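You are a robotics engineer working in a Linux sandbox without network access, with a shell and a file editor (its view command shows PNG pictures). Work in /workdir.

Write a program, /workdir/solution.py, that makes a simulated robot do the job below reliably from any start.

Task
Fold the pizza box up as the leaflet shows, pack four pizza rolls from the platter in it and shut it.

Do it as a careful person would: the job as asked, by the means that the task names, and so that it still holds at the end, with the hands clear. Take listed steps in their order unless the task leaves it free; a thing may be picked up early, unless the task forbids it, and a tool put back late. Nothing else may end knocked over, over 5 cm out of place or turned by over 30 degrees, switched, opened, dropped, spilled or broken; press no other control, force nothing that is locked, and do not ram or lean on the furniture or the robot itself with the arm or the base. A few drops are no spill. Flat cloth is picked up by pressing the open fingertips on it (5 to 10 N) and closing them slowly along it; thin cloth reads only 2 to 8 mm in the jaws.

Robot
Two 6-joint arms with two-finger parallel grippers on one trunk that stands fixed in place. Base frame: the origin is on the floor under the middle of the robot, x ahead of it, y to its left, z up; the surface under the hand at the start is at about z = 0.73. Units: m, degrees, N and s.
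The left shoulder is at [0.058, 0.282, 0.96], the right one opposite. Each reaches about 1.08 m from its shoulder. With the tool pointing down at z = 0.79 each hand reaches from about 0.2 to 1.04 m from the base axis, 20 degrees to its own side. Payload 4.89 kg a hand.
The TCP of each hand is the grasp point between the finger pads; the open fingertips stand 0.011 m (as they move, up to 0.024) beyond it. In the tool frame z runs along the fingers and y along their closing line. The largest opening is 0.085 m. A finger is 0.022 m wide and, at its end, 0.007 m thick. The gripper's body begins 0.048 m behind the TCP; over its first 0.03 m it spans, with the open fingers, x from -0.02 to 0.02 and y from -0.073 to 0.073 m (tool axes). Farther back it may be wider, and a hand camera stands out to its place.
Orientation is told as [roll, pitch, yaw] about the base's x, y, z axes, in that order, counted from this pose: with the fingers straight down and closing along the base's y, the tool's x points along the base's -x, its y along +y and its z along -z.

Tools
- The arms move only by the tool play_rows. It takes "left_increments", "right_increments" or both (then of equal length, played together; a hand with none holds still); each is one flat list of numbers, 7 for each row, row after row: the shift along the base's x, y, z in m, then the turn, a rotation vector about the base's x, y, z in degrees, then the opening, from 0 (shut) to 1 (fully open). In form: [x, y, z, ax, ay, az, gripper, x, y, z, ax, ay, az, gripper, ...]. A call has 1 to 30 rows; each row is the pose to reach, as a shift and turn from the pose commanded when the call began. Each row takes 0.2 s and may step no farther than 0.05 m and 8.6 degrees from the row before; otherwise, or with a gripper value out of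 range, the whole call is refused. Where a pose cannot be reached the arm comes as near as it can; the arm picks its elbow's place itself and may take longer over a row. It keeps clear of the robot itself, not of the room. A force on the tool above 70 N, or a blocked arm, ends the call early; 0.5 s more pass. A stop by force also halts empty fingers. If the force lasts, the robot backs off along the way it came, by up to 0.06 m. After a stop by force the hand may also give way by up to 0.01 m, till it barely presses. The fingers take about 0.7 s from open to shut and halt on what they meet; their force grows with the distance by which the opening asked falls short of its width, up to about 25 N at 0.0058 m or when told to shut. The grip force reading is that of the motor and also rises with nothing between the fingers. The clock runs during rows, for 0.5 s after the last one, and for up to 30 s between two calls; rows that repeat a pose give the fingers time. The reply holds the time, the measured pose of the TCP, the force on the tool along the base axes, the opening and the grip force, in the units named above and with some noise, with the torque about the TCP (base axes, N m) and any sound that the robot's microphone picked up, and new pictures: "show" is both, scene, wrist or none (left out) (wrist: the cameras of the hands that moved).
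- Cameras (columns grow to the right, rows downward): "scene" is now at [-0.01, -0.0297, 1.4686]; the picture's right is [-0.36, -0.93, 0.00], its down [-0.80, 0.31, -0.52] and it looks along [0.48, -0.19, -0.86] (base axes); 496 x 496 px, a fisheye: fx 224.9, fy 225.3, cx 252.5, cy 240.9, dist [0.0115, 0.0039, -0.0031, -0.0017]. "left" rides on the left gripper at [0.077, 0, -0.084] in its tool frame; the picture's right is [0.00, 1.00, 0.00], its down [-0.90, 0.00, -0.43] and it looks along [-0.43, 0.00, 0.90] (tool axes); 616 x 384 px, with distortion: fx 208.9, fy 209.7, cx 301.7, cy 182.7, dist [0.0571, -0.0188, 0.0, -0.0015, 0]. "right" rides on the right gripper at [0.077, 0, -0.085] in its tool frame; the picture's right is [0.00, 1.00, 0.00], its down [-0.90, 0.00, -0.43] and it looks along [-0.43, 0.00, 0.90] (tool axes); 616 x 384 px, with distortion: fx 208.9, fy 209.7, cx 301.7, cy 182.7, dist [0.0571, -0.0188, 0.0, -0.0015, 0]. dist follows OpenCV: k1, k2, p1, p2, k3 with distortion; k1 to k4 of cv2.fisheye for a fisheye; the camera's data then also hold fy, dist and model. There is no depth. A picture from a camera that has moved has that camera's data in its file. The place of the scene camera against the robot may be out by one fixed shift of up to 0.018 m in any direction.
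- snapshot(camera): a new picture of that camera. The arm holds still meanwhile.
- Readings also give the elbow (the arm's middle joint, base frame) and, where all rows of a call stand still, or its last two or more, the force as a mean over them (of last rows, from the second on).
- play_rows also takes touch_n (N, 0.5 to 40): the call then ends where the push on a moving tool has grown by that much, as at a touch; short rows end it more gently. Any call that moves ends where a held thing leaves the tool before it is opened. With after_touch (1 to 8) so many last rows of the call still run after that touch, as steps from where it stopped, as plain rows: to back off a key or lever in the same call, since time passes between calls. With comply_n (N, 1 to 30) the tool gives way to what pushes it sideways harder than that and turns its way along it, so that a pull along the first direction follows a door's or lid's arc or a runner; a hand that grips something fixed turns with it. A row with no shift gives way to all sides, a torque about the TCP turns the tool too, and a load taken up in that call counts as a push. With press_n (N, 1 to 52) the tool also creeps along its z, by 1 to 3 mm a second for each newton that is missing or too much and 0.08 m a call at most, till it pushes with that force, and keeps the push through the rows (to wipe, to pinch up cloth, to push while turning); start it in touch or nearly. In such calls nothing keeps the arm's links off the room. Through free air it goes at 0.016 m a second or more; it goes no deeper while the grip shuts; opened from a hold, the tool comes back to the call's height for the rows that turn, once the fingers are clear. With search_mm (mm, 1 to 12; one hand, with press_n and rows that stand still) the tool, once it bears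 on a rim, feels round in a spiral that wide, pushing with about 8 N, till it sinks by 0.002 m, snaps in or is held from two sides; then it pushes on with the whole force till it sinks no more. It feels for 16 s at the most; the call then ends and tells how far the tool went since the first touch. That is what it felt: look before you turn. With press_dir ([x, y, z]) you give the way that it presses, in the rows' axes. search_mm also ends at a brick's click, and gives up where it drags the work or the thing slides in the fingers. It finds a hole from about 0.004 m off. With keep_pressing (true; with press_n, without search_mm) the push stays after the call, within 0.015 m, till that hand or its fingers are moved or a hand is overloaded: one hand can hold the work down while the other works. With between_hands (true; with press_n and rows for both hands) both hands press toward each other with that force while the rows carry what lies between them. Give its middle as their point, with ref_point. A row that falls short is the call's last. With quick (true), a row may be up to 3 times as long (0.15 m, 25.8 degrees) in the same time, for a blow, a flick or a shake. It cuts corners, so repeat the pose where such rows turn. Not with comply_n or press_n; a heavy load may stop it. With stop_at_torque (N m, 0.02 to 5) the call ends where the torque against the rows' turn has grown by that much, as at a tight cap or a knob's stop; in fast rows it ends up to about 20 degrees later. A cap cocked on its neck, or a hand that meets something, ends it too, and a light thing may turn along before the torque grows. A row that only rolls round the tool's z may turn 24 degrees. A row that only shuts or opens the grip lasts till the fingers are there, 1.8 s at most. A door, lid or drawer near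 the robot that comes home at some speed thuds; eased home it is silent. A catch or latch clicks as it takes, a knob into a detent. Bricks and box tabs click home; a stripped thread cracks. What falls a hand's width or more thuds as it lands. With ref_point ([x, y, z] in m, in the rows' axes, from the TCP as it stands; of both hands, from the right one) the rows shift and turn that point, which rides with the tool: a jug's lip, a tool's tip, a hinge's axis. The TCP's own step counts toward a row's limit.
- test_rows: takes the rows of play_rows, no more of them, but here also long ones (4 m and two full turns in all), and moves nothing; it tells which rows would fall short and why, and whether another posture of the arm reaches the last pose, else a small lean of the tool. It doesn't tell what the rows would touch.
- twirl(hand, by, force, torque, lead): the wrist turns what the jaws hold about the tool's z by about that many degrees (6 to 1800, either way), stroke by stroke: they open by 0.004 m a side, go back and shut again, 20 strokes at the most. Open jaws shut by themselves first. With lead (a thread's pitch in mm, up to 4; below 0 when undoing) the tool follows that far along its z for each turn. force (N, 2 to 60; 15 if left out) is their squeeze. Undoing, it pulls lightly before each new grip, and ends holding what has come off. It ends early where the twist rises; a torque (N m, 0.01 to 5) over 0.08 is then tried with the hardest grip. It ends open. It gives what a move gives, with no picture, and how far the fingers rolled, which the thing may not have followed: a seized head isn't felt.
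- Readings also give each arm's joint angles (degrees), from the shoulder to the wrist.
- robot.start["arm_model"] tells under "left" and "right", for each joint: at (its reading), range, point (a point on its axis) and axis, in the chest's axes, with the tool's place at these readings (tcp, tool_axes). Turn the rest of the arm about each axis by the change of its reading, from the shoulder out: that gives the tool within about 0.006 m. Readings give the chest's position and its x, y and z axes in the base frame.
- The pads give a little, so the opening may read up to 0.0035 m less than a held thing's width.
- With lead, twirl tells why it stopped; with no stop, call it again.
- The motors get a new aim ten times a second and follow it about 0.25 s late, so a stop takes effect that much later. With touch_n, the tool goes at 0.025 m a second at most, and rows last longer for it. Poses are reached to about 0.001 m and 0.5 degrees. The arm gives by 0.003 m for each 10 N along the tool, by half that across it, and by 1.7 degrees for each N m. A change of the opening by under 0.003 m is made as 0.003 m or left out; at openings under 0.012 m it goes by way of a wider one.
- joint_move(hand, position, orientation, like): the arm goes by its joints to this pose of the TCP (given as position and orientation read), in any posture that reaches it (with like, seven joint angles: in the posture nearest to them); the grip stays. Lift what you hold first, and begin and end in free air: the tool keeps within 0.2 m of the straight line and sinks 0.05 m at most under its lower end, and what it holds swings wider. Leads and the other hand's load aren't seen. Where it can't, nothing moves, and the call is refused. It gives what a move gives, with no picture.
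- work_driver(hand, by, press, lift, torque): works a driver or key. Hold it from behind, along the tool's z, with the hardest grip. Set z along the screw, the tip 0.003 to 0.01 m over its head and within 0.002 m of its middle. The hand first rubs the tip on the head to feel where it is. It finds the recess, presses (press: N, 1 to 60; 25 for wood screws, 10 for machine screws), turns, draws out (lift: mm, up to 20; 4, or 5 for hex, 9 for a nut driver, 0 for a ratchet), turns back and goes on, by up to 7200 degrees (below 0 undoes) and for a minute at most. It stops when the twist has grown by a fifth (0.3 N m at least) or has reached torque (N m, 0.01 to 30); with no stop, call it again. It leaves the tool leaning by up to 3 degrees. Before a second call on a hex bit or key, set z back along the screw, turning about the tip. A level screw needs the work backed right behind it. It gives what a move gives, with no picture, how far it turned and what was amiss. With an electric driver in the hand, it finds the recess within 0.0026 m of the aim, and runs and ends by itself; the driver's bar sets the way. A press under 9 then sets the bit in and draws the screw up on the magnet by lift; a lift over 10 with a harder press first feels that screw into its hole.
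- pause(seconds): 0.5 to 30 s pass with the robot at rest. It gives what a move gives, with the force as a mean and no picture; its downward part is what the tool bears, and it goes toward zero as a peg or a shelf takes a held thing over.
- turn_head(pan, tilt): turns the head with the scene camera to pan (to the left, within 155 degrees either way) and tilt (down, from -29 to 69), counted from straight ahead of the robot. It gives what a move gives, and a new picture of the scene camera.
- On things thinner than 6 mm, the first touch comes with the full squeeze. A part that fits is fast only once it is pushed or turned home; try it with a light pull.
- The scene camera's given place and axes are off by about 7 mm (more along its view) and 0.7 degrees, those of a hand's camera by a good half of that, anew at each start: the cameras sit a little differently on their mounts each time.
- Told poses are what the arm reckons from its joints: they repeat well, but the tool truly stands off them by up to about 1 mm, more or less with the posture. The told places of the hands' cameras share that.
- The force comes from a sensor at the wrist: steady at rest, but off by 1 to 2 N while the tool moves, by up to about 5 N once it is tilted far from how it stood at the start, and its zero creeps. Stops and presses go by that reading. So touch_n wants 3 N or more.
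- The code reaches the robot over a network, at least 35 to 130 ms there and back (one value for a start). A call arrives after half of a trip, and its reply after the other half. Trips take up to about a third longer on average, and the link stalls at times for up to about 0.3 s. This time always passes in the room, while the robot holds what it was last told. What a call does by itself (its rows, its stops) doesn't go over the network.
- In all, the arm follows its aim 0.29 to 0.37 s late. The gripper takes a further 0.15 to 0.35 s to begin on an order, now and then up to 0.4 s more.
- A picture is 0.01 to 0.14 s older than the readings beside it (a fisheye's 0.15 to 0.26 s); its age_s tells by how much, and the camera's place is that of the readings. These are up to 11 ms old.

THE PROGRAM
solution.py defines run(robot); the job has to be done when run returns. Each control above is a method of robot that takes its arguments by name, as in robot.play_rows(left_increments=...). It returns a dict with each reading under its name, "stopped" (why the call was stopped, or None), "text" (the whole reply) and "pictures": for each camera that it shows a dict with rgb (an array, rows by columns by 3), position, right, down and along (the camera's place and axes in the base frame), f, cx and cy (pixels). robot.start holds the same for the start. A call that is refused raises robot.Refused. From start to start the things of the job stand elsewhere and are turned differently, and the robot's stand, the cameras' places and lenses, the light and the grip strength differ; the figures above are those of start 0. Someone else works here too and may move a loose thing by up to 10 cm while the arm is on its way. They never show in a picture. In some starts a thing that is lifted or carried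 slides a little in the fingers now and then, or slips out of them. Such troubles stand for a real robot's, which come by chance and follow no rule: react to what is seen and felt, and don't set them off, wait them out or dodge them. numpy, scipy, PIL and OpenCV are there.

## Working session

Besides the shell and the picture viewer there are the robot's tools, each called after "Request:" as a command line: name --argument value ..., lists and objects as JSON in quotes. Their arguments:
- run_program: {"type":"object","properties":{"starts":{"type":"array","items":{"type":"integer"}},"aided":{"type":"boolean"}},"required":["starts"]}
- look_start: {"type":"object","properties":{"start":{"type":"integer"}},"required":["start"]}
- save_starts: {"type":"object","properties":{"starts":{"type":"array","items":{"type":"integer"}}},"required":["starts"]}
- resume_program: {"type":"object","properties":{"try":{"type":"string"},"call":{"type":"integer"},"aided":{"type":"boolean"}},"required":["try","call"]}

Start 0 reads:
t: 0.0
left_position: [0.5506, 0.2783, 0.9868]
left_orientation: [0.0, 0.0, 0.0]
left_wrist_force: [0.0, 0.0, 0.0]
left_wrist_torque: [0.0, 0.0, 0.0]
left_finger_gap: 0.0852
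left_finger_force: 0.1
left_joint angles: [0.9, 4.4, 0.0, 108.9, 113.3, 90.0, 0.9]
left_elbow: [0.0921, 0.4121, 1.3839]
right_position: [0.5764, -0.2137, 1.0134]
right_orientation: [0.0, 0.0, 0.0]
right_wrist_force: [0.0, 0.0, 0.0]
right_wrist_torque: [0.0, 0.0, 0.0]
right_finger_gap: 0.0852
right_finger_force: 0.1
right_joint angles: [7.9, 9.2, 0.0, 99.3, 108.4, 90.0, 7.9]
right_elbow: [0.1261, -0.404, 1.3799]
chest position: [0.0, 0.0, 0.9601]
chest axes: [[1.0, -0.0002, 0.0], [0.0002, 1.0, 0.0], [0.0, 0.0, 1.0]]
head pan, tilt: [-21.4, 58.8]
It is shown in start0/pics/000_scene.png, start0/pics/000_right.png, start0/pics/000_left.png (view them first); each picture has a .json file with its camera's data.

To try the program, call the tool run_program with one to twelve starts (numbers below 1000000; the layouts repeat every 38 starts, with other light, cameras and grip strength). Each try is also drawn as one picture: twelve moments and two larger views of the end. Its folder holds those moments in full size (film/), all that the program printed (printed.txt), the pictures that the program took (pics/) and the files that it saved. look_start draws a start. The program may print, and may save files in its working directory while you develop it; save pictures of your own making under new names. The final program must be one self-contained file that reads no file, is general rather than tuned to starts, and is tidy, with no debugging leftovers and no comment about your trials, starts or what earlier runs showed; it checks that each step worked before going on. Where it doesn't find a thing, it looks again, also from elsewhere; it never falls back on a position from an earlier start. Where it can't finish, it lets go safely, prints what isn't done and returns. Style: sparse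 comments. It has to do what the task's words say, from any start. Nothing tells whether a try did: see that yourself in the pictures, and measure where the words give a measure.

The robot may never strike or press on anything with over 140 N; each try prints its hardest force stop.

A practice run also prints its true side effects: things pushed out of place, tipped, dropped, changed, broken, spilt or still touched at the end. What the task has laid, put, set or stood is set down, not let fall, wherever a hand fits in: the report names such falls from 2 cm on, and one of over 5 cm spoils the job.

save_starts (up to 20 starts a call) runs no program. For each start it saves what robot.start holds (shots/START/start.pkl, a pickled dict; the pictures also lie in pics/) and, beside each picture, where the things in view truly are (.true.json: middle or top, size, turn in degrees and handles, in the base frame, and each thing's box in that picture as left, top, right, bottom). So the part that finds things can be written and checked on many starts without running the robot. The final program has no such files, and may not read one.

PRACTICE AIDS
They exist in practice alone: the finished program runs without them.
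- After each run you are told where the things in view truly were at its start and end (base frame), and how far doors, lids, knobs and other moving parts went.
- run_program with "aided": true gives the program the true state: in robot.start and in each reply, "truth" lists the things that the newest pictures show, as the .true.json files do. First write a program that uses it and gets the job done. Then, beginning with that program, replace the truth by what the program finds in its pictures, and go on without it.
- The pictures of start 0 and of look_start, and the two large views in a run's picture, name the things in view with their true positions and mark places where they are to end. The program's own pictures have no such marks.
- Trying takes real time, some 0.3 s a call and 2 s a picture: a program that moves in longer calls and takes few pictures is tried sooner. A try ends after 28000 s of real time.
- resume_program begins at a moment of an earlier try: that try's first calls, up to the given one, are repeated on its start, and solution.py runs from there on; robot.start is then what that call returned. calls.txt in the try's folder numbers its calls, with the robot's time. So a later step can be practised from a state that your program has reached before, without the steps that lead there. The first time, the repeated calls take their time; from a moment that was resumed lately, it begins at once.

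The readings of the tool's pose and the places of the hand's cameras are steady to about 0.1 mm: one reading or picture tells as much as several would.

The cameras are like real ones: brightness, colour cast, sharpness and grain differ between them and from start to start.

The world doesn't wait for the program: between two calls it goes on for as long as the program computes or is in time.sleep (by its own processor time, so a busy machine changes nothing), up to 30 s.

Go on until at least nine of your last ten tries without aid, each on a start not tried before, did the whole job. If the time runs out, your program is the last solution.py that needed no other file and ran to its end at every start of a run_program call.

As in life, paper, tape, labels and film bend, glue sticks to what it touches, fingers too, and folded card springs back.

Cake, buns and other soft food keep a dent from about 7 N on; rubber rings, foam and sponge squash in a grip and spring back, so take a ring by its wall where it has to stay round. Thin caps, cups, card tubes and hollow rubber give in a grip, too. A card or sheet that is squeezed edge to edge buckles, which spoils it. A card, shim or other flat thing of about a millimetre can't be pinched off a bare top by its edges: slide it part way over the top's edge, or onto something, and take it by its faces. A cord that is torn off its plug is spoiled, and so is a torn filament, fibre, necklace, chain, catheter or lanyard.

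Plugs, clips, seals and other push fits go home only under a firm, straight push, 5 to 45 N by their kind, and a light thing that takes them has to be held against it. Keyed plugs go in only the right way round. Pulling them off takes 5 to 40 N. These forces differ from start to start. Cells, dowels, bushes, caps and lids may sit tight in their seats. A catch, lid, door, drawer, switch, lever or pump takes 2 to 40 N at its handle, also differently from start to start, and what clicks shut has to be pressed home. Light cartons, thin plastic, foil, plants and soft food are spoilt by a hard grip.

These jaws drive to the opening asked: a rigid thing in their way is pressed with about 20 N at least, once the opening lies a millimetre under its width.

```bash
cd /workdir; ls -laR . | head -50; cat start0/pics/*.json; nproc; free -g; python3 -c "import cv2, scipy, numpy, sys; print(cv2.__version__, scipy.__version__, numpy.__version__, sys.version)"
```

```text
.:
total 16
drwxr-xr-x  4 agent agent 4096 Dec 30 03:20 .
drwxr-xr-x 22 root  root  4096 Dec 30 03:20 ..
drwxr-xr-x  2 agent agent 4096 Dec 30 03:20 pics
drwxr-xr-x  3 agent agent 4096 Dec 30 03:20 start0

./pics:
total 8
drwxr-xr-x 2 agent agent 4096 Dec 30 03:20 .
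drwxr-xr-x 4 agent agent 4096 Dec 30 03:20 ..

./start0:
total 12
drwxr-xr-x 3 agent agent 4096 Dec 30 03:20 .
drwxr-xr-x 4 agent agent 4096 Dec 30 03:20 ..
drwxr-xr-x 2 agent agent 4096 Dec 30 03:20 pics

./start0/pics:
total 1128
drwxr-xr-x 2 agent agent   4096 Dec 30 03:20 .
drwxr-xr-x 3 agent agent   4096 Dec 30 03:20 ..
-rw-r--r-- 1 agent agent    270 Jan  1  1970 000_left.json
-rw-r--r-- 1 agent agent 321544 Jan  1  1970 000_left.png
-rw-r--r-- 1 agent agent    273 Jan  1  1970 000_right.json
-rw-r--r-- 1 agent agent 390230 Jan  1  1970 000_right.png
-rw-r--r-- 1 agent agent    274 Jan  1  1970 000_scene.json
-rw-r--r-- 1 agent agent 414825 Jan  1  1970 000_scene.png
{"position": [0.4729, 0.2787, 1.0699], "right": [0.0001, 1.0, -0.0017], "down": [0.903, 0.0006, 0.4296], "along": [0.4296, -0.0016, -0.903], "f": 208.9, "cx": 301.7, "cy": 182.7, "fy": 209.7, "dist": [0.0571, -0.0188, 0.0, -0.0015, 0], "model": "radial", "age_s": 0.033}{"position": [0.4992, -0.2134, 1.0978], "right": [0.0004, 1.0, -0.0011], "down": [0.9032, 0.0001, 0.4292], "along": [0.4292, -0.0011, -0.9032], "f": 208.9, "cx": 301.7, "cy": 182.7, "fy": 209.7, "dist": [0.0571, -0.0188, 0.0, -0.0015, 0], "model": "radial", "age_s": 0.038}{"position": [-0.01, -0.0297, 1.4686], "right": [-0.3645, -0.9312, 0.0], "down": [-0.7963, 0.3116, -0.5185], "along": [0.4828, -0.189, -0.8551], "f": 224.9, "cx": 252.5, "cy": 240.9, "fy": 225.3, "dist": [0.0115, 0.0039, -0.0031, -0.0017], "model": "fisheye", "age_s": 0.19}2
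               total        used        free      shared  buff/cache   available
Mem:               3           0           3           0           0           3
Swap:              0           0           0
4.12.0 1.16.1 2.3.5 3.13.15 (main, Aug  5 2026, 12:25:43) [GCC 15.3.0]
```

View /workdir/start0/pics/000_scene.png

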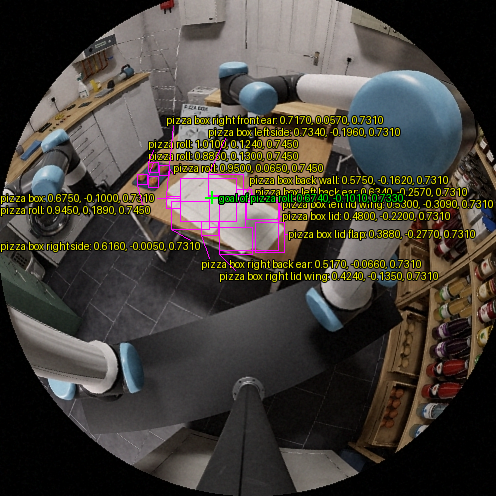

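View /workdir/start0/pics/000_right.png

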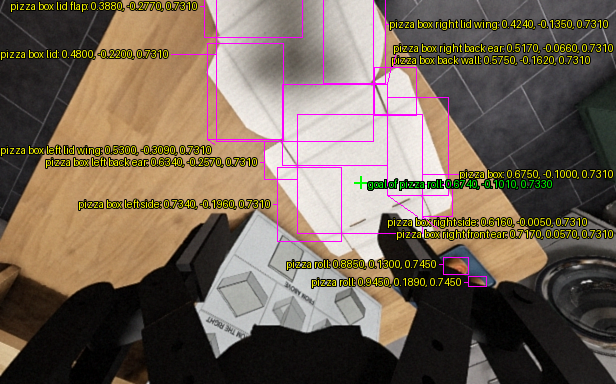

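View /workdir/start0/pics/000_left.png

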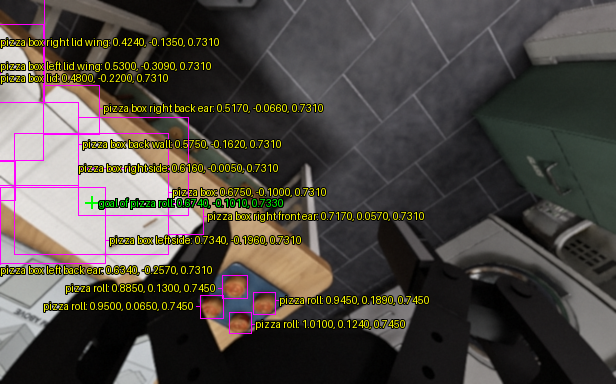

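Request:
save_starts --starts '[0,1,2,3,4,5,6,7,8,9,10,11,12,13,14,15,16,17,18,19]'

```text
shots/0: start.pkl, pics/000_scene.true.json, pics/000_right.true.json, pics/000_left.true.json
shots/1: start.pkl, pics/000_scene.true.json, pics/000_right.true.json, pics/000_left.true.json
shots/2: start.pkl, pics/000_scene.true.json, pics/000_right.true.json, pics/000_left.true.json
shots/3: start.pkl, pics/000_scene.true.json, pics/000_right.true.json, pics/000_left.true.json
shots/4: start.pkl, pics/000_scene.true.json, pics/000_right.true.json, pics/000_left.true.json
shots/5: start.pkl, pics/000_scene.true.json, pics/000_right.true.json, pics/000_left.true.json
shots/6: start.pkl, pics/000_scene.true.json, pics/000_right.true.json, pics/000_left.true.json
shots/7: start.pkl, pics/000_scene.true.json, pics/000_right.true.json, pics/000_left.true.json
shots/8: start.pkl, pics/000_scene.true.json, pics/000_right.true.json, pics/000_left.true.json
shots/9: start.pkl, pics/000_scene.true.json, pics/000_right.true.json, pics/000_left.true.json
shots/10: start.pkl, pics/000_scene.true.json, pics/000_right.true.json, pics/000_left.true.json
shots/11: start.pkl, pics/000_scene.true.json, pics/000_right.true.json, pics/000_left.true.json
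shots/12: start.pkl, pics/000_scene.true.json, pics/000_right.true.json, pics/000_left.true.json
shots/13: start.pkl, pics/000_scene.true.json, pics/000_right.true.json, pics/000_left.true.json
shots/14: start.pkl, pics/000_scene.true.json, pics/000_right.true.json, pics/000_left.true.json
shots/15: start.pkl, pics/000_scene.true.json, pics/000_right.true.json, pics/000_left.true.json
shots/16: start.pkl, pics/000_scene.true.json, pics/000_right.true.json, pics/000_left.true.json
shots/17: start.pkl, pics/000_scene.true.json, pics/000_right.true.json, pics/000_left.true.json
shots/18: start.pkl, pics/000_scene.true.json, pics/000_right.true.json, pics/000_left.true.json
shots/19: start.pkl, pics/000_scene.true.json, pics/000_right.true.json, pics/000_left.true.json
```

Request:
save_starts --starts '[20,21,22,23,24,25,26,27,28,29,30,31,32,33,34,35,36,37]'

```text
shots/20: start.pkl, pics/000_scene.true.json, pics/000_right.true.json, pics/000_left.true.json
shots/21: start.pkl, pics/000_scene.true.json, pics/000_right.true.json, pics/000_left.true.json
shots/22: start.pkl, pics/000_scene.true.json, pics/000_right.true.json, pics/000_left.true.json
shots/23: start.pkl, pics/000_scene.true.json, pics/000_right.true.json, pics/000_left.true.json
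shots/24: start.pkl, pics/000_scene.true.json, pics/000_right.true.json, pics/000_left.true.json
shots/25: start.pkl, pics/000_scene.true.json, pics/000_right.true.json, pics/000_left.true.json
shots/26: start.pkl, pics/000_scene.true.json, pics/000_right.true.json, pics/000_left.true.json
shots/27: start.pkl, pics/000_scene.true.json, pics/000_right.true.json, pics/000_left.true.json
shots/28: start.pkl, pics/000_scene.true.json, pics/000_right.true.json, pics/000_left.true.json
shots/29: start.pkl, pics/000_scene.true.json, pics/000_right.true.json, pics/000_left.true.json
shots/30: start.pkl, pics/000_scene.true.json, pics/000_right.true.json, pics/000_left.true.json
shots/31: start.pkl, pics/000_scene.true.json, pics/000_right.true.json, pics/000_left.true.json
shots/32: start.pkl, pics/000_scene.true.json, pics/000_right.true.json, pics/000_left.true.json
shots/33: start.pkl, pics/000_scene.true.json, pics/000_right.true.json, pics/000_left.true.json
shots/34: start.pkl, pics/000_scene.true.json, pics/000_right.true.json, pics/000_left.true.json
shots/35: start.pkl, pics/000_scene.true.json, pics/000_right.true.json, pics/000_left.true.json
shots/36: start.pkl, pics/000_scene.true.json, pics/000_right.true.json, pics/000_left.true.json
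shots/37: start.pkl, pics/000_scene.true.json, pics/000_right.true.json, pics/000_left.true.json
```

```bash
cd /workdir; ls -R shots/0; cat shots/0/pics/000_scene.true.json; echo; python3 -c "
import pickle
s=pickle.load(open('shots/0/start.pkl','rb'))
for k,v in s.items():
    if k=='pictures':
        for c,p in v.items(): print(c,{a:(b if a!='rgb' else b.shape) for a,b in p.items()})
    else: print(k,v)
"
```

```text
shots/0:
pics
start.pkl

shots/0/pics:
000_left.json
000_left.png
000_left.true.json
000_right.json
000_right.png
000_right.true.json
000_scene.json
000_scene.png
000_scene.true.json
{"time_s": 0.0, "things": [{"name": "pizza box", "centre": [0.675, -0.1, 0.731], "size": [0.173, 0.183, 0.003], "yaw": 122.0, "tilt": 0, "foot_top_z": [0.73, 0.733], "box": [180, 178, 236, 221]}, {"name": "pizza roll", "centre": [0.95, 0.065, 0.745], "size": [0.054, 0.054, 0.022], "yaw": -105.0, "tilt": 0, "foot_top_z": [0.734, 0.756], "box": [159, 165, 169, 175]}, {"name": "pizza box inside", "top": [0.674, -0.101, 0.733], "size": [0.146, 0.146], "yaw": 122.0}, {"name": "pizza roll", "centre": [0.885, 0.13, 0.745], "size": [0.054, 0.054, 0.022], "yaw": 115.0, "tilt": 0, "foot_top_z": [0.734, 0.756], "box": [148, 176, 158, 187]}, {"name": "pizza roll", "centre": [0.945, 0.189, 0.745], "size": [0.054, 0.054, 0.022], "yaw": 45.0, "tilt": 0, "foot_top_z": [0.734, 0.756], "box": [137, 174, 147, 184]}, {"name": "pizza roll", "centre": [1.01, 0.124, 0.745], "size": [0.054, 0.054, 0.022], "yaw": -175.0, "tilt": 0, "foot_top_z": [0.734, 0.756], "box": [148, 162, 158, 172]}, {"name": "pizza box back wall", "centre": [0.575, -0.162, 0.731], "moves": "turns", "axis": [-0.52, 0.85, 0.0], "pivot": [0.597, -0.148, 0.731], "now": -0.0, "shut_open": [90.0, 0.0], "box": [209, 195, 245, 227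]}, {"name": "pizza box left back ear", "centre": [0.634, -0.257, 0.731], "handles": [[0.61, -0.26, 0.731]], "moves": "turns", "axis": [-0.52, 0.85, 0.0], "pivot": [0.659, -0.243, 0.731], "now": 0.0, "shut_open": [90.0, 0.0], "box": [236, 189, 251, 200]}, {"name": "pizza box lid", "centre": [0.48, -0.22, 0.731], "moves": "turns", "axis": [-0.52, 0.85, 0.0], "pivot": [0.554, -0.175, 0.731], "now": 0.0, "shut_open": [90.0, 0.0], "box": [219, 202, 278, 250]}, {"name": "pizza box left lid wing", "centre": [0.53, -0.309, 0.731], "handles": [[0.528, -0.328, 0.731]], "moves": "turns", "axis": [-0.85, -0.52, 0.0], "pivot": [0.523, -0.29, 0.731], "now": 0.0, "shut_open": [90.0, 0.0], "box": [246, 200, 279, 219]}, {"name": "pizza box left side", "centre": [0.734, -0.196, 0.731], "moves": "turns", "axis": [-0.85, -0.52, 0.0], "pivot": [0.72, -0.174, 0.731], "now": 0.0, "shut_open": [90.0, 0.0], "box": [208, 174, 243, 196]}, {"name": "pizza box right back ear", "centre": [0.517, -0.066, 0.731], "handles": [[0.501, -0.081, 0.731]], "moves": "turns", "axis": [-0.52, 0.85, 0.0], "pivot": [0.541, -0.05, 0.731], "now": 0.0, "shut_open": [90.0, 0.0], "box": [201, 221, 218, 235]}, {"name": "pizza box right lid wing", "centre": [0.424, -0.135, 0.731], "handles": [[0.406, -0.129, 0.731]], "moves": "turns", "axis": [0.85, 0.52, 0.0], "pivot": [0.437, -0.151, 0.731], "now": 0.0, "shut_open": [90.0, 0.0], "box": [219, 227, 252, 254]}, {"name": "pizza box lid flap", "centre": [0.388, -0.277, 0.731], "handles": [[0.376, -0.284, 0.731]], "moves": "turns", "axis": [-0.52, 0.85, 0.0], "pivot": [0.406, -0.266, 0.731], "now": 0.0, "shut_open": [90.0, 0.0], "box": [255, 222, 284, 252]}, {"name": "pizza box right side", "centre": [0.616, -0.005, 0.731], "moves": "turns", "axis": [0.85, 0.52, 0.0], "pivot":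 [0.63, -0.027, 0.731], "now": 0.0, "shut_open": [90.0, 0.0], "box": [171, 201, 209, 229]}, {"name": "pizza box right front ear", "centre": [0.717, 0.057, 0.731], "handles": [[0.738, 0.065, 0.731]], "moves": "turns", "axis": [0.52, -0.85, 0.0], "pivot": [0.691, 0.042, 0.731], "now": -0.0, "shut_open": [90.0, 0.0], "box": [166, 196, 180, 208]}]}
stopped None
text t: 0.0
left_position: [0.5506, 0.2783, 0.9868]
left_orientation: [0.0, 0.0, 0.0]
left_wrist_force: [0.0, 0.0, 0.0]
left_wrist_torque: [0.0, 0.0, 0.0]
left_finger_gap: 0.0852
left_finger_force: 0.1
left_joint angles: [0.9, 4.4, 0.0, 108.9, 113.3, 90.0, 0.9]
left_elbow: [0.0921, 0.4121, 1.3839]
right_position: [0.5764, -0.2137, 1.0134]
right_orientation: [0.0, 0.0, 0.0]
right_wrist_force: [0.0, 0.0, 0.0]
right_wrist_torque: [0.0, 0.0, 0.0]
right_finger_gap: 0.0852
right_finger_force: 0.1
right_joint angles: [7.9, 9.2, 0.0, 99.3, 108.4, 90.0, 7.9]
right_elbow: [0.1261, -0.404, 1.3799]
chest position: [0.0, 0.0, 0.9601]
chest axes: [[1.0, -0.0002, 0.0], [0.0002, 1.0, 0.0], [0.0, 0.0, 1.0]]
head pan, tilt: [-21.4, 58.8]
t 0.0
left_position [0.5506, 0.2783, 0.9868]
left_orientation [0.0, 0.0, 0.0]
left_wrist_force [0.0, 0.0, 0.0]
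left_wrist_torque [0.0, 0.0, 0.0]
left_finger_gap 0.0852
left_finger_force 0.1
left_joint angles [0.9, 4.4, 0.0, 108.9, 113.3, 90.0, 0.9]
left_elbow [0.0921, 0.4121, 1.3839]
right_position [0.5764, -0.2137, 1.0134]
right_orientation [0.0, 0.0, 0.0]
right_wrist_force [0.0, 0.0, 0.0]
right_wrist_torque [0.0, 0.0, 0.0]
right_finger_gap 0.0852
right_finger_force 0.1
right_joint angles [7.9, 9.2, 0.0, 99.3, 108.4, 90.0, 7.9]
right_elbow [0.1261, -0.404, 1.3799]
chest position [0.0, 0.0, 0.9601]
chest axes [[1.0, -0.0002, 0.0], [0.0002, 1.0, 0.0], [0.0, 0.0, 1.0]]
head pan, tilt [-21.4, 58.8]
scene {'position': array([-0.01  , -0.0297,  1.4686]), 'right': array([-0.3645, -0.9312,  0.    ]), 'down': array([-0.7963,  0.3116, -0.5185]), 'along': array([ 0.4828, -0.189 , -0.8551]), 'f': 224.9, 'cx': 252.5, 'cy': 240.9, 'fy': 225.3, 'dist': array([ 0.0115,  0.0039, -0.0031, -0.0017]), 'model': 'fisheye', 'age_s': 0.19, 'rgb': (496, 496, 3)}
right {'position': array([ 0.4992, -0.2134,  1.0978]), 'right': array([ 4.0e-04,  1.0e+00, -1.1e-03]), 'down': array([9.032e-01, 1.000e-04, 4.292e-01]), 'along': array([ 0.4292, -0.0011, -0.9032]), 'f': 208.9, 'cx': 301.7, 'cy': 182.7, 'fy': 209.7, 'dist': array([ 0.0571, -0.0188,  0.    , -0.0015,  0.    ]), 'model': 'radial', 'age_s': 0.038, 'rgb': (384, 616, 3)}
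left {'position': array([0.4729, 0.2787, 1.0699]), 'right': array([ 1.0e-04,  1.0e+00, -1.7e-03]), 'down': array([9.030e-01, 6.000e-04, 4.296e-01]), 'along': array([ 0.4296, -0.0016, -0.903 ]), 'f': 208.9, 'cx': 301.7, 'cy': 182.7, 'fy': 209.7, 'dist': array([ 0.0571, -0.0188,  0.    , -0.0015,  0.    ]), 'model': 'radial', 'age_s': 0.033, 'rgb': (384, 616, 3)}
arm_model {'left': {'at': [0.87, 4.38, 0.0, 108.89, 113.3, 89.97, 0.86], 'range': [[-170.0, 170.0], [-95.0, 112.0], [0.0, 0.0], [2.0, 164.0], [-66.0, 273.0], [-170.0, 170.0], [-175.0, 175.0]], 'point': [[0.06, 0.42, 0.0], [0.0579, 0.282, 0.0], [0.0579, 0.282, 0.0], [0.0923, 0.4125, 0.4238], [0.4524, 0.407, 0.2689], [0.4505, 0.28, 0.2689], [0.5505, 0.2785, 0.1689]], 'axis': [[0.0, 0.0, -1.0], [0.0152, 0.9999, 0.0], [0.0, 0.0, 0.0], [0.0152, 0.9999, 0.0], [-0.0152, -0.9999, 0.0], [0.9999, -0.0152, 0.0005], [-0.0005, 0.0005, 1.0]], 'slides': [False, False, False, False, False, False, False], 'tcp': [0.5506, 0.2784, 0.0269], 'tool_axes': [[-1.0, 0.0002, -0.0005], [0.0002, 1.0, -0.0005], [0.0005, -0.0005, -1.0]]}, 'right': {'at': [7.86, 9.17, 0.0, 99.27, 108.45, 90.01, 7.89], 'range': [[-170.0, 170.0], [-95.0, 112.0], [0.0, 0.0], [2.0, 164.0], [-66.0, 273.0], [-170.0, 170.0], [-175.0, 175.0]], 'point': [[0.06, -0.42, 0.0], [0.0411, -0.2833, 0.0], [0.0411, -0.2833, 0.0], [0.1261, -0.4038, 0.4196], [0.4945, -0.353, 0.2955], [0.4771, -0.2272, 0.2955], [0.5762, -0.2135, 0.1956]], 'axis': [[0.0, 0.0, 1.0], [-0.1367, 0.9906, 0.0], [0.0, 0.0, 0.0], [-0.1367, 0.9906, 0.0], [0.1367, -0.9906, 0.0], [-0.9906, -0.1367, -0.0001], [0.0001, -0.0002, -1.0]], 'slides': [False, False, False, False, False, False, False], 'tcp': [0.5762, -0.2135, 0.0535], 'tool_axes': [[-1.0, 0.0006, -0.0001], [0.0006, 1.0, -0.0002], [0.0001, -0.0002, -1.0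]]}}
```

```bash
cd /workdir; mkdir -p tmp; python3 -c "
from PIL import Image
import json
for s in range(38):
    seen={}
    for c in ['scene','left','right']:
        for t in json.load(open(f'shots/{s}/pics/000_{c}.true.json'))['things']:
            seen[(t['name'],tuple(t.get('centre',t.get('top',[]))))]=t
    names=[k[0] for k in seen]
    b=[t for t in seen.values() if t['name']=='pizza box']
    r=[t for t in seen.values() if t['name']=='pizza roll']
    o=set(n for n in names if not n.startswith('pizza'))
    print(s,[(x['centre'],x['size'],x['yaw']) for x in b],len(r),r[0]['size'] if r else None,[round(sum(x['centre'][i] for x in r)/len(r),3) for i in range(3)] if r else None,o)
ims=[Image.open(f'shots/{s}/pics/000_scene.png') for s in range(12)]
W=Image.new('RGB',(496*4,496*3))
for i,m in enumerate(ims): W.paste(m,(496*(i%4),496*(i//4)))
W.save('tmp/a.png')
Image.open('shots/0/pics/000_right.png').resize((1848,1152),Image.LANCZOS).save('tmp/b.png')
"
```

```text
0 [([0.675, -0.1, 0.731], [0.173, 0.183, 0.003], 122.0)] 4 [0.054, 0.054, 0.022] [0.948, 0.127, 0.745] set()
1 [([0.491, 0.332, 0.731], [0.173, 0.183, 0.003], 172.0)] 4 [0.054, 0.054, 0.022] [0.528, 0.628, 0.745] {'platter'}
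2 [([0.796, -0.133, 0.731], [0.173, 0.183, 0.003], 118.0)] 4 [0.054, 0.054, 0.022] [0.93, 0.149, 0.745] set()
3 [([0.664, -0.061, 0.731], [0.173, 0.183, 0.003], 112.0)] 4 [0.054, 0.054, 0.022] [0.88, 0.19, 0.745] set()
4 [([0.703, -0.099, 0.731], [0.173, 0.183, 0.003], 124.0)] 4 [0.054, 0.054, 0.022] [1.006, 0.083, 0.745] set()
5 [([0.491, 0.242, 0.731], [0.173, 0.183, 0.003], -170.0)] 4 [0.054, 0.054, 0.022] [0.513, 0.624, 0.745] {'platter'}
6 [([0.686, -0.208, 0.731], [0.173, 0.183, 0.003], 139.0)] 4 [0.054, 0.054, 0.022] [0.945, 0.077, 0.745] set()
7 [([0.75, -0.082, 0.731], [0.173, 0.183, 0.003], 119.0)] 4 [0.054, 0.054, 0.022] [0.926, 0.172, 0.745] set()
8 [([0.627, -0.113, 0.731], [0.173, 0.183, 0.003], 120.0)] 4 [0.054, 0.054, 0.022] [0.883, 0.117, 0.745] set()
9 [([0.699, -0.061, 0.731], [0.173, 0.183, 0.003], 171.0)] 4 [0.054, 0.054, 0.022] [0.966, 0.168, 0.745] set()
10 [([0.742, -0.091, 0.731], [0.173, 0.183, 0.003], 116.0)] 4 [0.054, 0.054, 0.022] [0.96, 0.221, 0.745] set()
11 [([0.69, -0.25, 0.731], [0.173, 0.183, 0.003], 142.0)] 4 [0.054, 0.054, 0.022] [0.835, 0.037, 0.745] {'platter'}
12 [([0.435, 0.255, 0.731], [0.173, 0.183, 0.003], -169.0)] 4 [0.054, 0.054, 0.022] [0.555, 0.628, 0.745] {'platter'}
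13 [([0.632, -0.299, 0.731], [0.173, 0.183, 0.003], 123.0)] 4 [0.054, 0.054, 0.022] [0.889, -0.012, 0.745] set()
14 [([0.648, -0.134, 0.731], [0.173, 0.183, 0.003], 96.0)] 4 [0.054, 0.054, 0.022] [0.943, 0.105, 0.745] set()
15 [([0.676, -0.042, 0.731], [0.173, 0.183, 0.003], 155.0)] 4 [0.054, 0.054, 0.022] [0.867, 0.28, 0.745] set()
16 [([0.668, -0.235, 0.731], [0.173, 0.183, 0.003], 120.0)] 4 [0.054, 0.054, 0.022] [0.914, 0.022, 0.745] set()
17 [([0.605, -0.105, 0.731], [0.173, 0.183, 0.003], 154.0)] 4 [0.054, 0.054, 0.022] [0.851, 0.163, 0.745] set()
18 [([0.638, -0.167, 0.731], [0.173, 0.183, 0.003], 107.0)] 4 [0.054, 0.054, 0.022] [0.98, -0.015, 0.745] set()
19 [([0.689, -0.18, 0.731], [0.173, 0.183, 0.003], 133.0)] 4 [0.054, 0.054, 0.022] [0.929, 0.083, 0.745] set()
20 [([0.699, -0.051, 0.731], [0.173, 0.183, 0.003], 121.0)] 4 [0.054, 0.054, 0.022] [0.966, 0.118, 0.745] set()
21 [([0.651, -0.195, 0.731], [0.173, 0.183, 0.003], 142.0)] 4 [0.054, 0.054, 0.022] [0.821, 0.115, 0.745] set()
22 [([0.557, 0.33, 0.731], [0.173, 0.183, 0.003], -179.0)] 4 [0.054, 0.054, 0.022] [0.53, 0.66, 0.745] {'platter'}
23 [([0.676, -0.211, 0.731], [0.173, 0.183, 0.003], 118.0)] 4 [0.054, 0.054, 0.022] [0.871, 0.04, 0.745] set()
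24 [([0.406, 0.333, 0.731], [0.173, 0.183, 0.003], 179.0)] 4 [0.054, 0.054, 0.022] [0.504, 0.628, 0.745] {'platter'}
25 [([0.645, -0.137, 0.731], [0.173, 0.183, 0.003], 144.0)] 4 [0.054, 0.054, 0.022] [0.879, 0.115, 0.745] set()
26 [([0.723, -0.209, 0.731], [0.173, 0.183, 0.003], 127.0)] 4 [0.054, 0.054, 0.022] [0.951, 0.002, 0.745] set()
27 [([0.723, -0.153, 0.731], [0.173, 0.183, 0.003], 123.0)] 4 [0.054, 0.054, 0.022] [0.976, 0.122, 0.745] set()
28 [([0.685, -0.147, 0.731], [0.173, 0.183, 0.003], 158.0)] 4 [0.054, 0.054, 0.022] [1.008, 0.166, 0.745] set()
29 [([0.661, -0.119, 0.731], [0.173, 0.183, 0.003], 146.0)] 4 [0.054, 0.054, 0.022] [0.904, 0.111, 0.745] set()
30 [([0.635, -0.018, 0.731], [0.173, 0.183, 0.003], 104.0)] 4 [0.054, 0.054, 0.022] [0.928, 0.143, 0.745] set()
31 [([0.675, -0.244, 0.731], [0.173, 0.183, 0.003], 96.0)] 4 [0.054, 0.054, 0.022] [0.962, -0.015, 0.745] set()
32 [([0.419, 0.348, 0.731], [0.173, 0.183, 0.003], 180.0)] 4 [0.054, 0.054, 0.022] [0.492, 0.678, 0.745] {'platter'}
33 [([0.549, 0.278, 0.731], [0.173, 0.183, 0.003], -169.0)] 4 [0.054, 0.054, 0.022] [0.476, 0.641, 0.745] {'platter'}
34 [([0.588, 0.254, 0.731], [0.173, 0.183, 0.003], -160.0)] 4 [0.054, 0.054, 0.022] [0.599, 0.623, 0.745] set()
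35 [([0.608, -0.197, 0.731], [0.173, 0.183, 0.003], 128.0)] 4 [0.054, 0.054, 0.022] [0.913, -0.063, 0.745] set()
36 [([0.644, -0.024, 0.731], [0.173, 0.183, 0.003], 147.0)] 4 [0.054, 0.054, 0.022] [0.905, 0.181, 0.745] set()
37 [([0.694, -0.237, 0.731], [0.173, 0.183, 0.003], 120.0)] 4 [0.054, 0.054, 0.022] [0.957, 0.032, 0.745] set()
```

View /workdir/tmp/a.png

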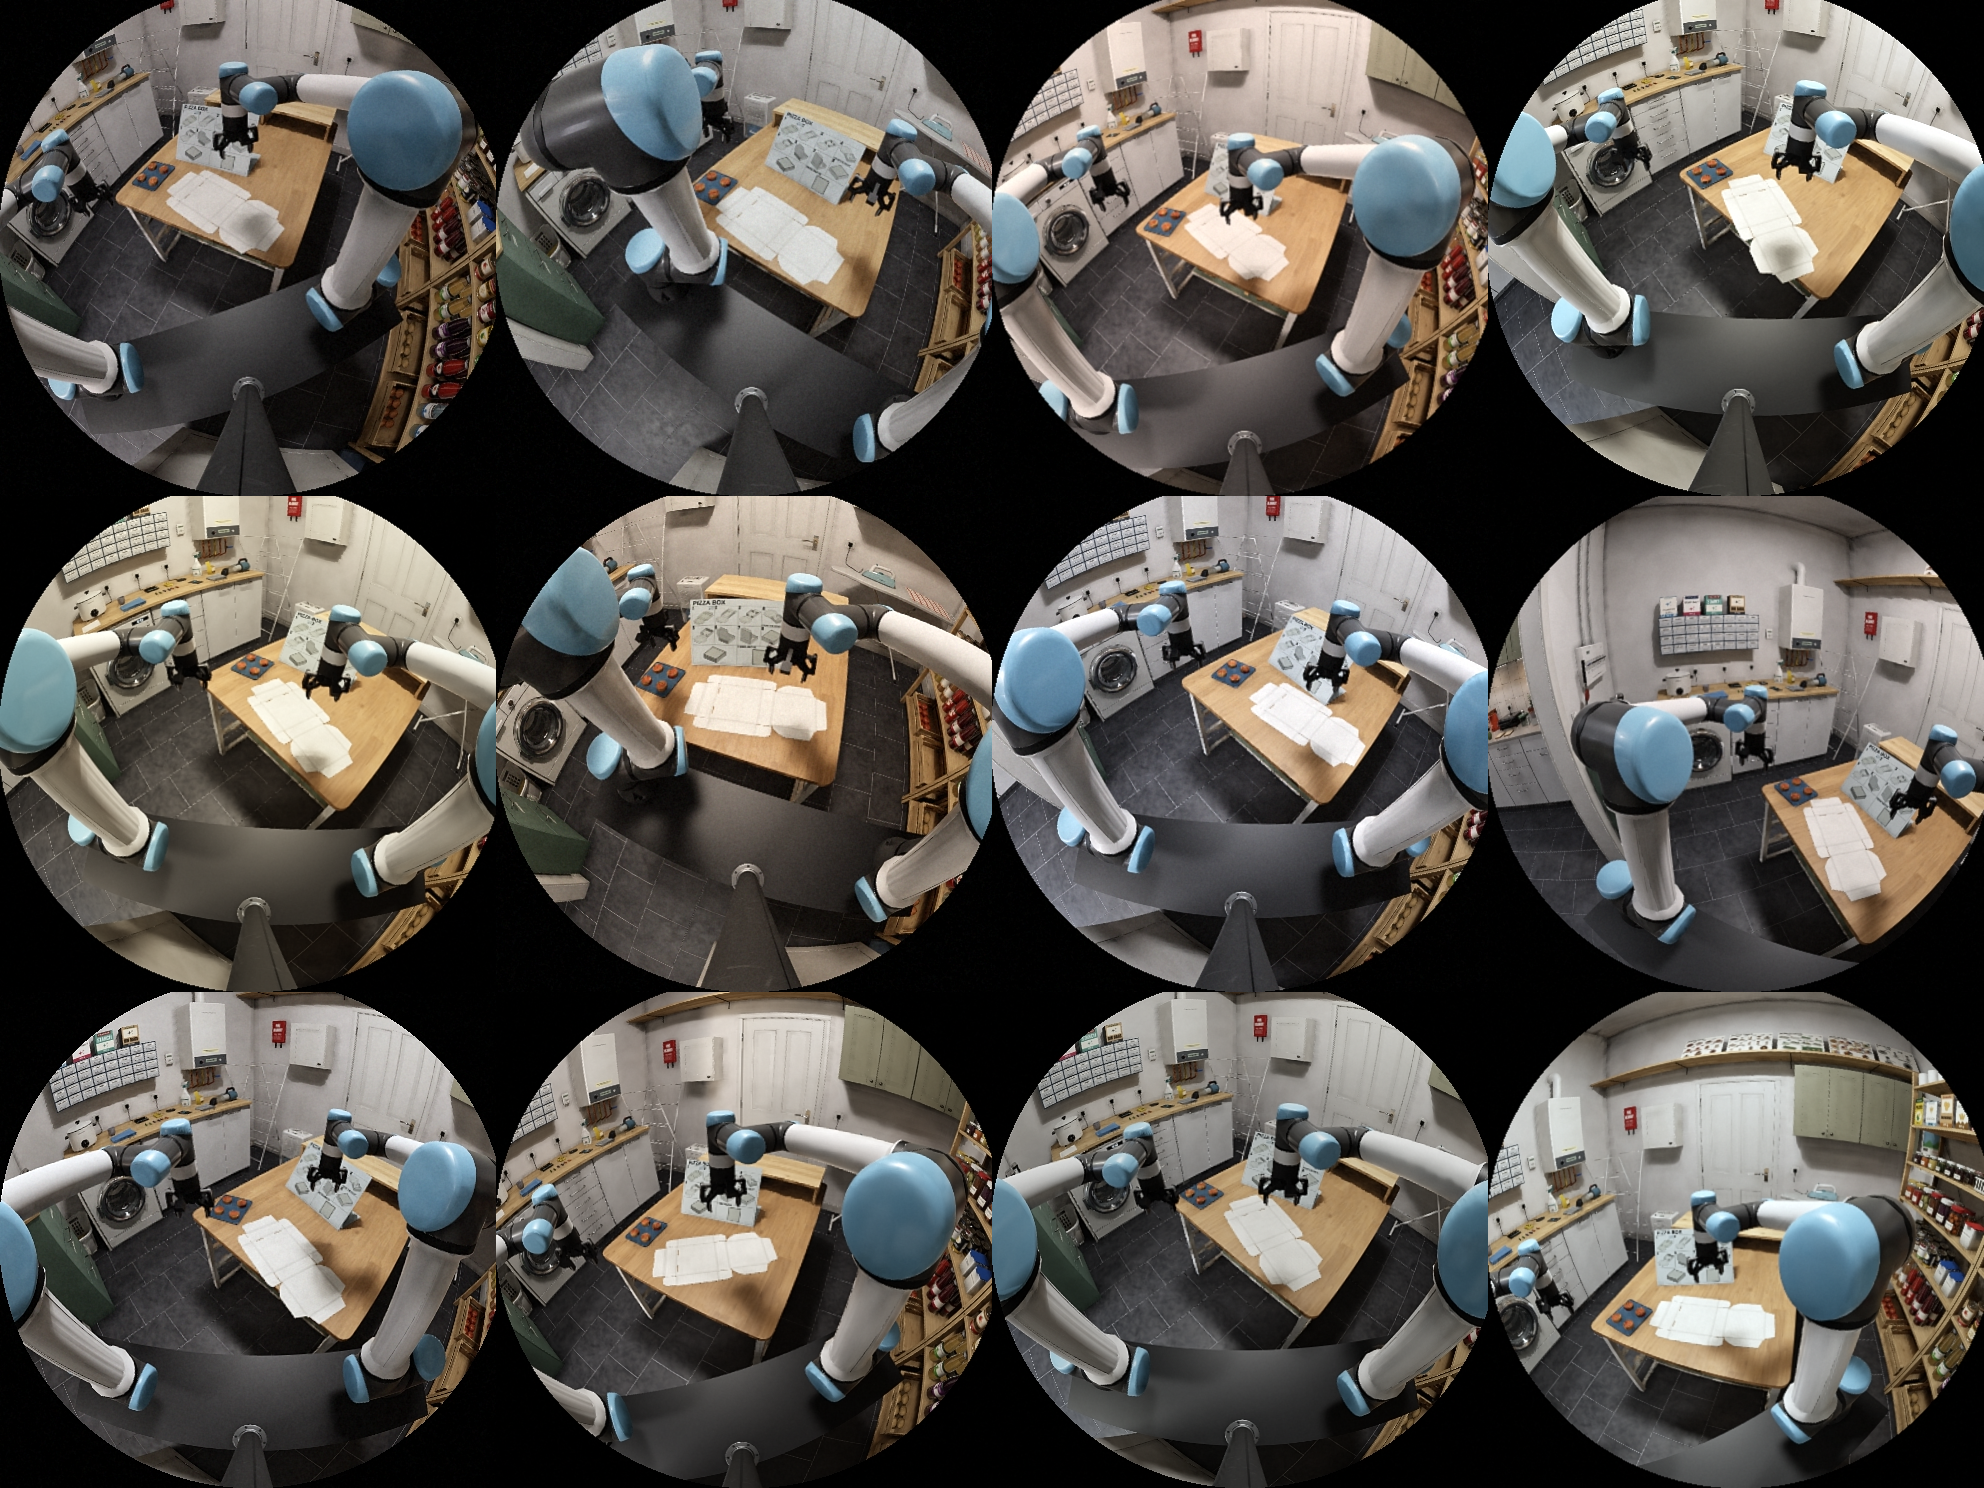

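View /workdir/tmp/b.png

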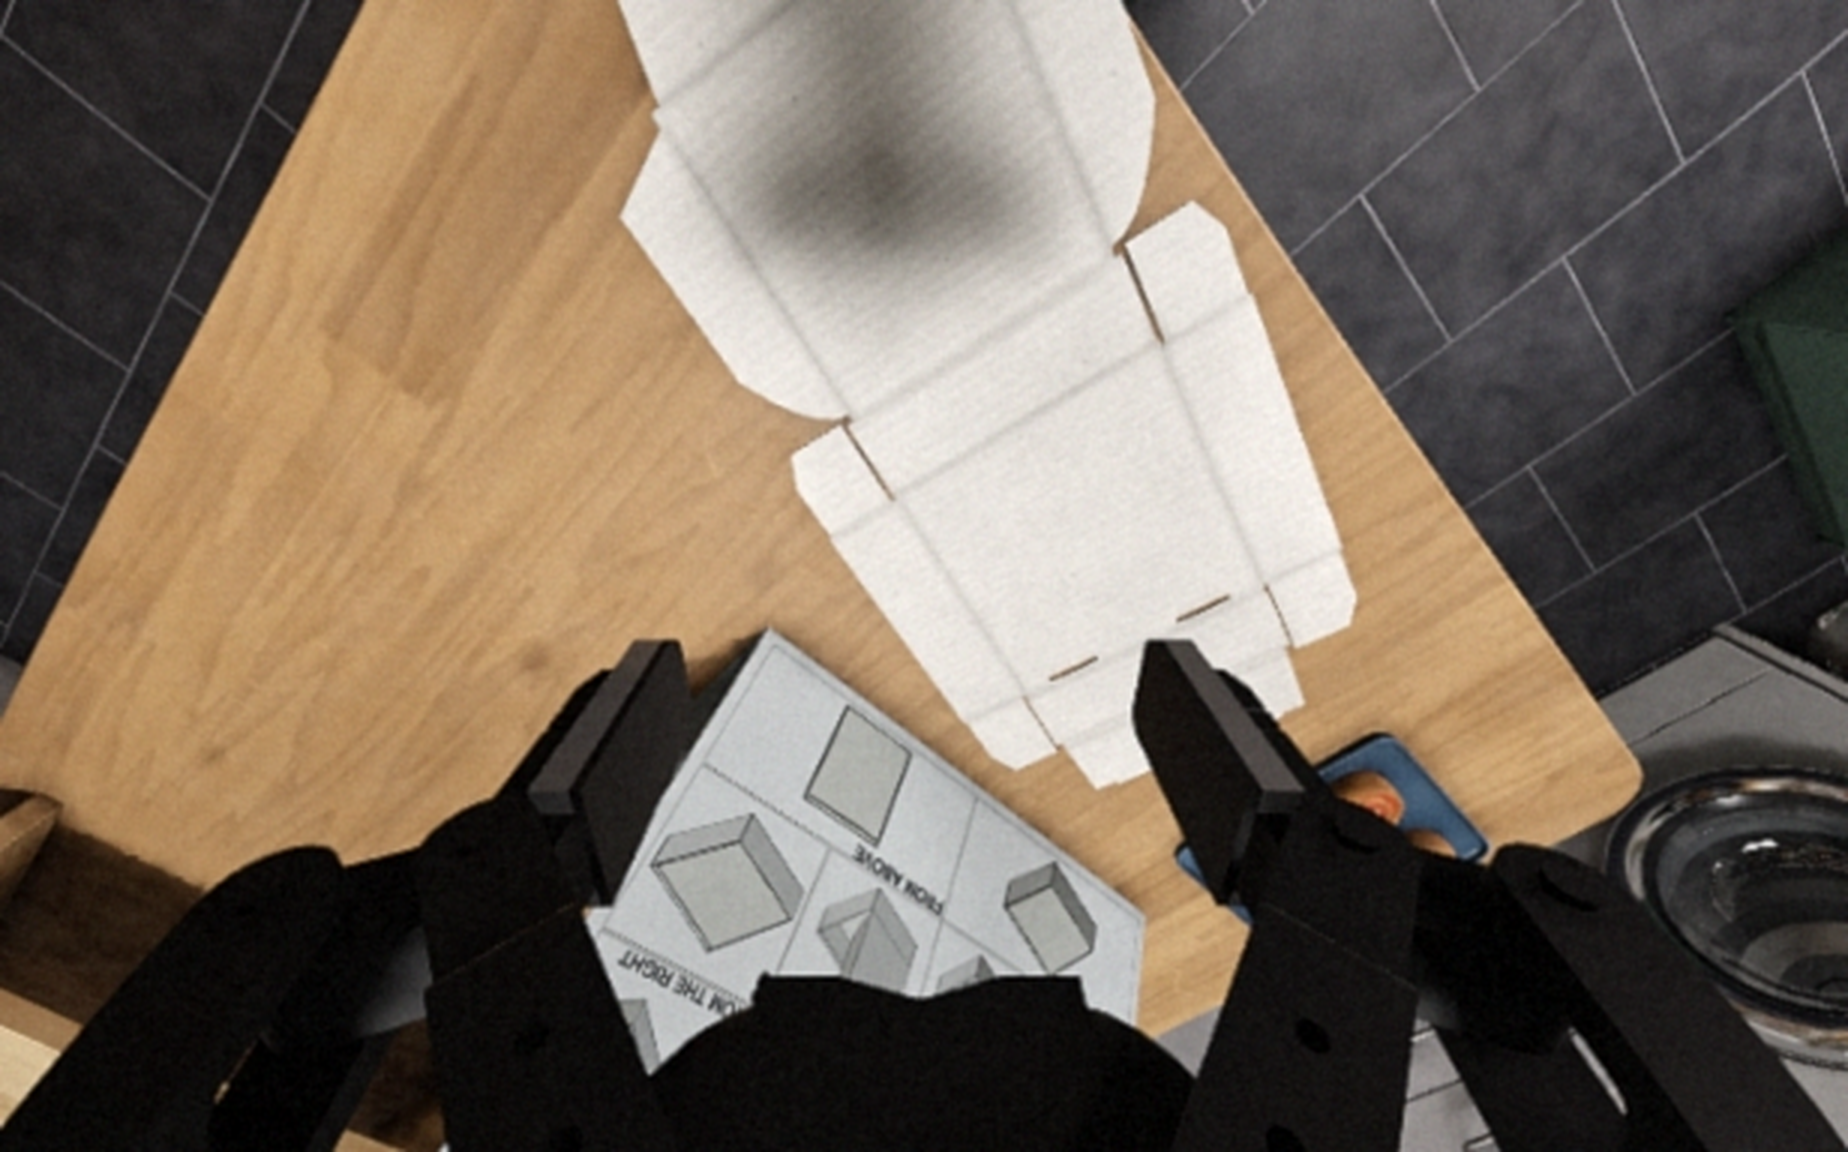

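```bash
cd /workdir; python3 -c "
import json, numpy as np
allp={}
for s in range(38):
    seen={}
    for c in ['scene','left','right']:
        for t in json.load(open(f'shots/{s}/pics/000_{c}.true.json'))['things']:
            seen[t['name']]=t
    b=seen['pizza box']; a=np.radians(b['yaw']); R=np.array([[np.cos(a),-np.sin(a),0],[np.sin(a),np.cos(a),0],[0,0,1]]); c=np.array(b['centre'])
    for n,t in seen.items():
        if 'pivot' in t:
            allp.setdefault(n,[]).append(np.r_[R.T@(np.array(t['centre'])-c),R.T@(np.array(t['pivot'])-c),R.T@np.array(t['axis']),t['now'],t['shut_open'], R.T@(np.array(t['handles'][0])-c) if 'handles' in t else [0,0,0]])
    if 'platter' in seen and s<12: print(seen['platter'])
np.set_printoptions(precision=4,suppress=True,linewidth=200)
for n,v in allp.items(): print(n,len(v),np.mean(v,0))
"
cat shots/1/pics/000_scene.true.json
```

```text
{'name': 'platter', 'centre': [0.528, 0.628, 0.735], 'size': [0.17, 0.19, 0.01], 'yaw': -89.0, 'tilt': 0, 'foot_top_z': [0.73, 0.74], 'box': [634, 161, 638, 177]}
{'name': 'platter', 'centre': [0.513, 0.624, 0.735], 'size': [0.17, 0.19, 0.01], 'yaw': -7.0, 'tilt': 0, 'foot_top_z': [0.73, 0.74], 'box': [564, 105, 638, 218]}
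{'name': 'platter', 'centre': [0.835, 0.037, 0.735], 'size': [0.17, 0.19, 0.01], 'yaw': -144.0, 'tilt': 0, 'foot_top_z': [0.73, 0.74], 'box': [403, 190, 514, 275]}
pizza box back wall 38 [ 0.      0.1172  0.      0.0001  0.0915  0.      1.0005  0.0002  0.      0.     90.      0.      0.      0.      0.    ]
pizza box left back ear 36 [-0.1119  0.1168  0.     -0.1127  0.0881  0.      1.0004  0.0004  0.      0.     90.      0.     -0.1017  0.1386  0.    ]
pizza box lid 34 [ 0.0001  0.2292  0.     -0.      0.1425  0.      1.0005  0.0009  0.      0.     90.      0.      0.      0.      0.    ]
pizza box left lid wing 37 [-0.1019  0.2326  0.     -0.0819  0.2292  0.     -0.0003  1.0005  0.      0.     90.      0.     -0.1169  0.2443  0.    ]
pizza box left side 29 [-0.112  -0.      0.     -0.0864 -0.      0.      0.0001  1.0005  0.      0.     90.      0.      0.      0.      0.    ]
pizza box right back ear 31 [ 0.1121  0.1167  0.      0.1127  0.0881  0.      1.0005  0.0011  0.      0.     90.      0.      0.1078  0.1386  0.    ]
pizza box right lid wing 33 [ 0.1019  0.2325  0.      0.082   0.2293  0.      0.0007 -1.0005  0.      0.     90.      0.      0.117   0.2443  0.    ]
pizza box lid flap 27 [-0.0003  0.3367  0.     -0.0003  0.3155  0.      1.0003  0.0014  0.      0.     90.      0.     -0.0003  0.3505  0.    ]
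pizza box right side 30 [ 0.1123 -0.0001  0.      0.0866 -0.0001  0.     -0.0003 -1.0004  0.      0.     90.      0.      0.      0.      0.    ]
pizza box right front ear 16 [ 0.112  -0.1176  0.      0.1127 -0.0883  0.     -1.0005  0.0015  0.      0.     90.      0.      0.1077 -0.1403  0.    ]
pizza box inner wall 11 [-0.0004 -0.1746  0.     -0.0005 -0.1494  0.     -1.0002  0.0016  0.      0.     90.      0.     -0.0004 -0.1917  0.    ]
pizza box wall top 13 [-0.0005 -0.1462  0.     -0.0004 -0.1426  0.     -1.0003  0.0025  0.      0.     90.      0.      0.      0.      0.    ]
pizza box front wall 18 [-0.     -0.1172  0.     -0.0001 -0.0917  0.     -1.0008 -0.0004  0.      0.     90.      0.      0.      0.      0.    ]
pizza box left front ear 12 [-0.1118 -0.1175  0.     -0.1127 -0.0882  0.     -1.0003  0.0002  0.      0.     90.      0.     -0.1017 -0.1402  0.    ]
{"time_s": 0.0, "things": [{"name": "pizza box", "centre": [0.491, 0.332, 0.731], "size": [0.173, 0.183, 0.003], "yaw": 172.0, "tilt": 0, "foot_top_z": [0.73, 0.733], "box": [236, 198, 297, 245]}, {"name": "pizza roll", "centre": [0.573, 0.671, 0.745], "size": [0.054, 0.054, 0.022], "yaw": -129.0, "tilt": 0, "foot_top_z": [0.734, 0.756], "box": [210, 172, 222, 181]}, {"name": "pizza box inside", "top": [0.491, 0.33, 0.733], "size": [0.146, 0.146], "yaw": 172.0}, {"name": "pizza roll", "centre": [0.481, 0.669, 0.745], "size": [0.054, 0.054, 0.022], "yaw": 91.0, "tilt": 0, "foot_top_z": [0.734, 0.756], "box": [198, 183, 209, 194]}, {"name": "pizza roll", "centre": [0.483, 0.585, 0.745], "size": [0.054, 0.054, 0.022], "yaw": 161.0, "tilt": 0, "foot_top_z": [0.734, 0.756], "box": [212, 189, 224, 199]}, {"name": "pizza roll", "centre": [0.575, 0.587, 0.745], "size": [0.054, 0.054, 0.022], "yaw": -59.0, "tilt":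 0, "foot_top_z": [0.734, 0.756], "box": [224, 177, 235, 188]}, {"name": "pizza box left lid wing", "centre": [0.56, 0.087, 0.731], "handles": [[0.573, 0.073, 0.731]], "moves": "turns", "axis": [-0.14, -0.99, 0.0], "pivot": [0.54, 0.093, 0.731], "now": 0.0, "shut_open": [90.0, 0.0], "box": [308, 226, 341, 250]}, {"name": "pizza box lid flap", "centre": [0.444, -0.002, 0.731], "handles": [[0.442, -0.015, 0.731]], "moves": "turns", "axis": [-0.99, 0.14, 0.0], "pivot": [0.447, 0.019, 0.731], "now": 0.0, "shut_open": [90.0, 0.0], "box": [320, 252, 348, 285]}, {"name": "pizza box lid", "centre": [0.459, 0.105, 0.731], "moves": "turns", "axis": [-0.99, 0.14, 0.0], "pivot": [0.471, 0.191, 0.731], "now": 0.0, "shut_open": [90.0, 0.0], "box": [282, 227, 341, 281]}, {"name": "pizza box left back ear", "centre": [0.586, 0.2, 0.731], "handles": [[0.573, 0.18, 0.731]], "moves": "turns", "axis": [-0.99, 0.14, 0.0], "pivot": [0.591, 0.229, 0.731], "now": 0.0, "shut_open": [90.0, 0.0], "box": [297, 212, 313, 226]}, {"name": "pizza box inner wall", "centre": [0.516, 0.505, 0.731], "handles": [[0.518, 0.522, 0.731]], "moves": "turns", "axis": [0.99, -0.14, 0.0], "pivot": [0.512, 0.48, 0.731], "now": 0.0, "shut_open": [90.0, 0.0], "box": [220, 187, 252, 213]}, {"name": "pizza box wall top", "centre": [0.512, 0.476, 0.731], "moves": "turns", "axis": [0.99, -0.14, 0.0], "pivot": [0.511, 0.473, 0.731], "now": -0.0, "shut_open": [90.0, 0.0]}, {"name": "pizza box front wall", "centre": [0.508, 0.448, 0.731], "moves": "turns", "axis": [0.99, -0.14, 0.0], "pivot": [0.504, 0.422, 0.731], "now": -0.0, "shut_open": [90.0, 0.0], "box": [227, 192, 263, 220]}, {"name": "platter", "centre": [0.528, 0.628, 0.735], "size": [0.17, 0.19, 0.01], "yaw": -89.0, "tilt": 0, "foot_top_z": [0.73, 0.74], "box": [196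, 169, 243, 206]}, {"name": "pizza box back wall", "centre": [0.475, 0.216, 0.731], "moves": "turns", "axis": [-0.99, 0.14, 0.0], "pivot": [0.478, 0.241, 0.731], "now": -0.0, "shut_open": [90.0, 0.0], "box": [270, 219, 307, 254]}, {"name": "pizza box right lid wing", "centre": [0.358, 0.116, 0.731], "handles": [[0.341, 0.106, 0.731]], "moves": "turns", "axis": [0.14, 0.99, 0.0], "pivot": [0.378, 0.116, 0.731], "now": 0.0, "shut_open": [90.0, 0.0], "box": [281, 253, 319, 286]}]}
```

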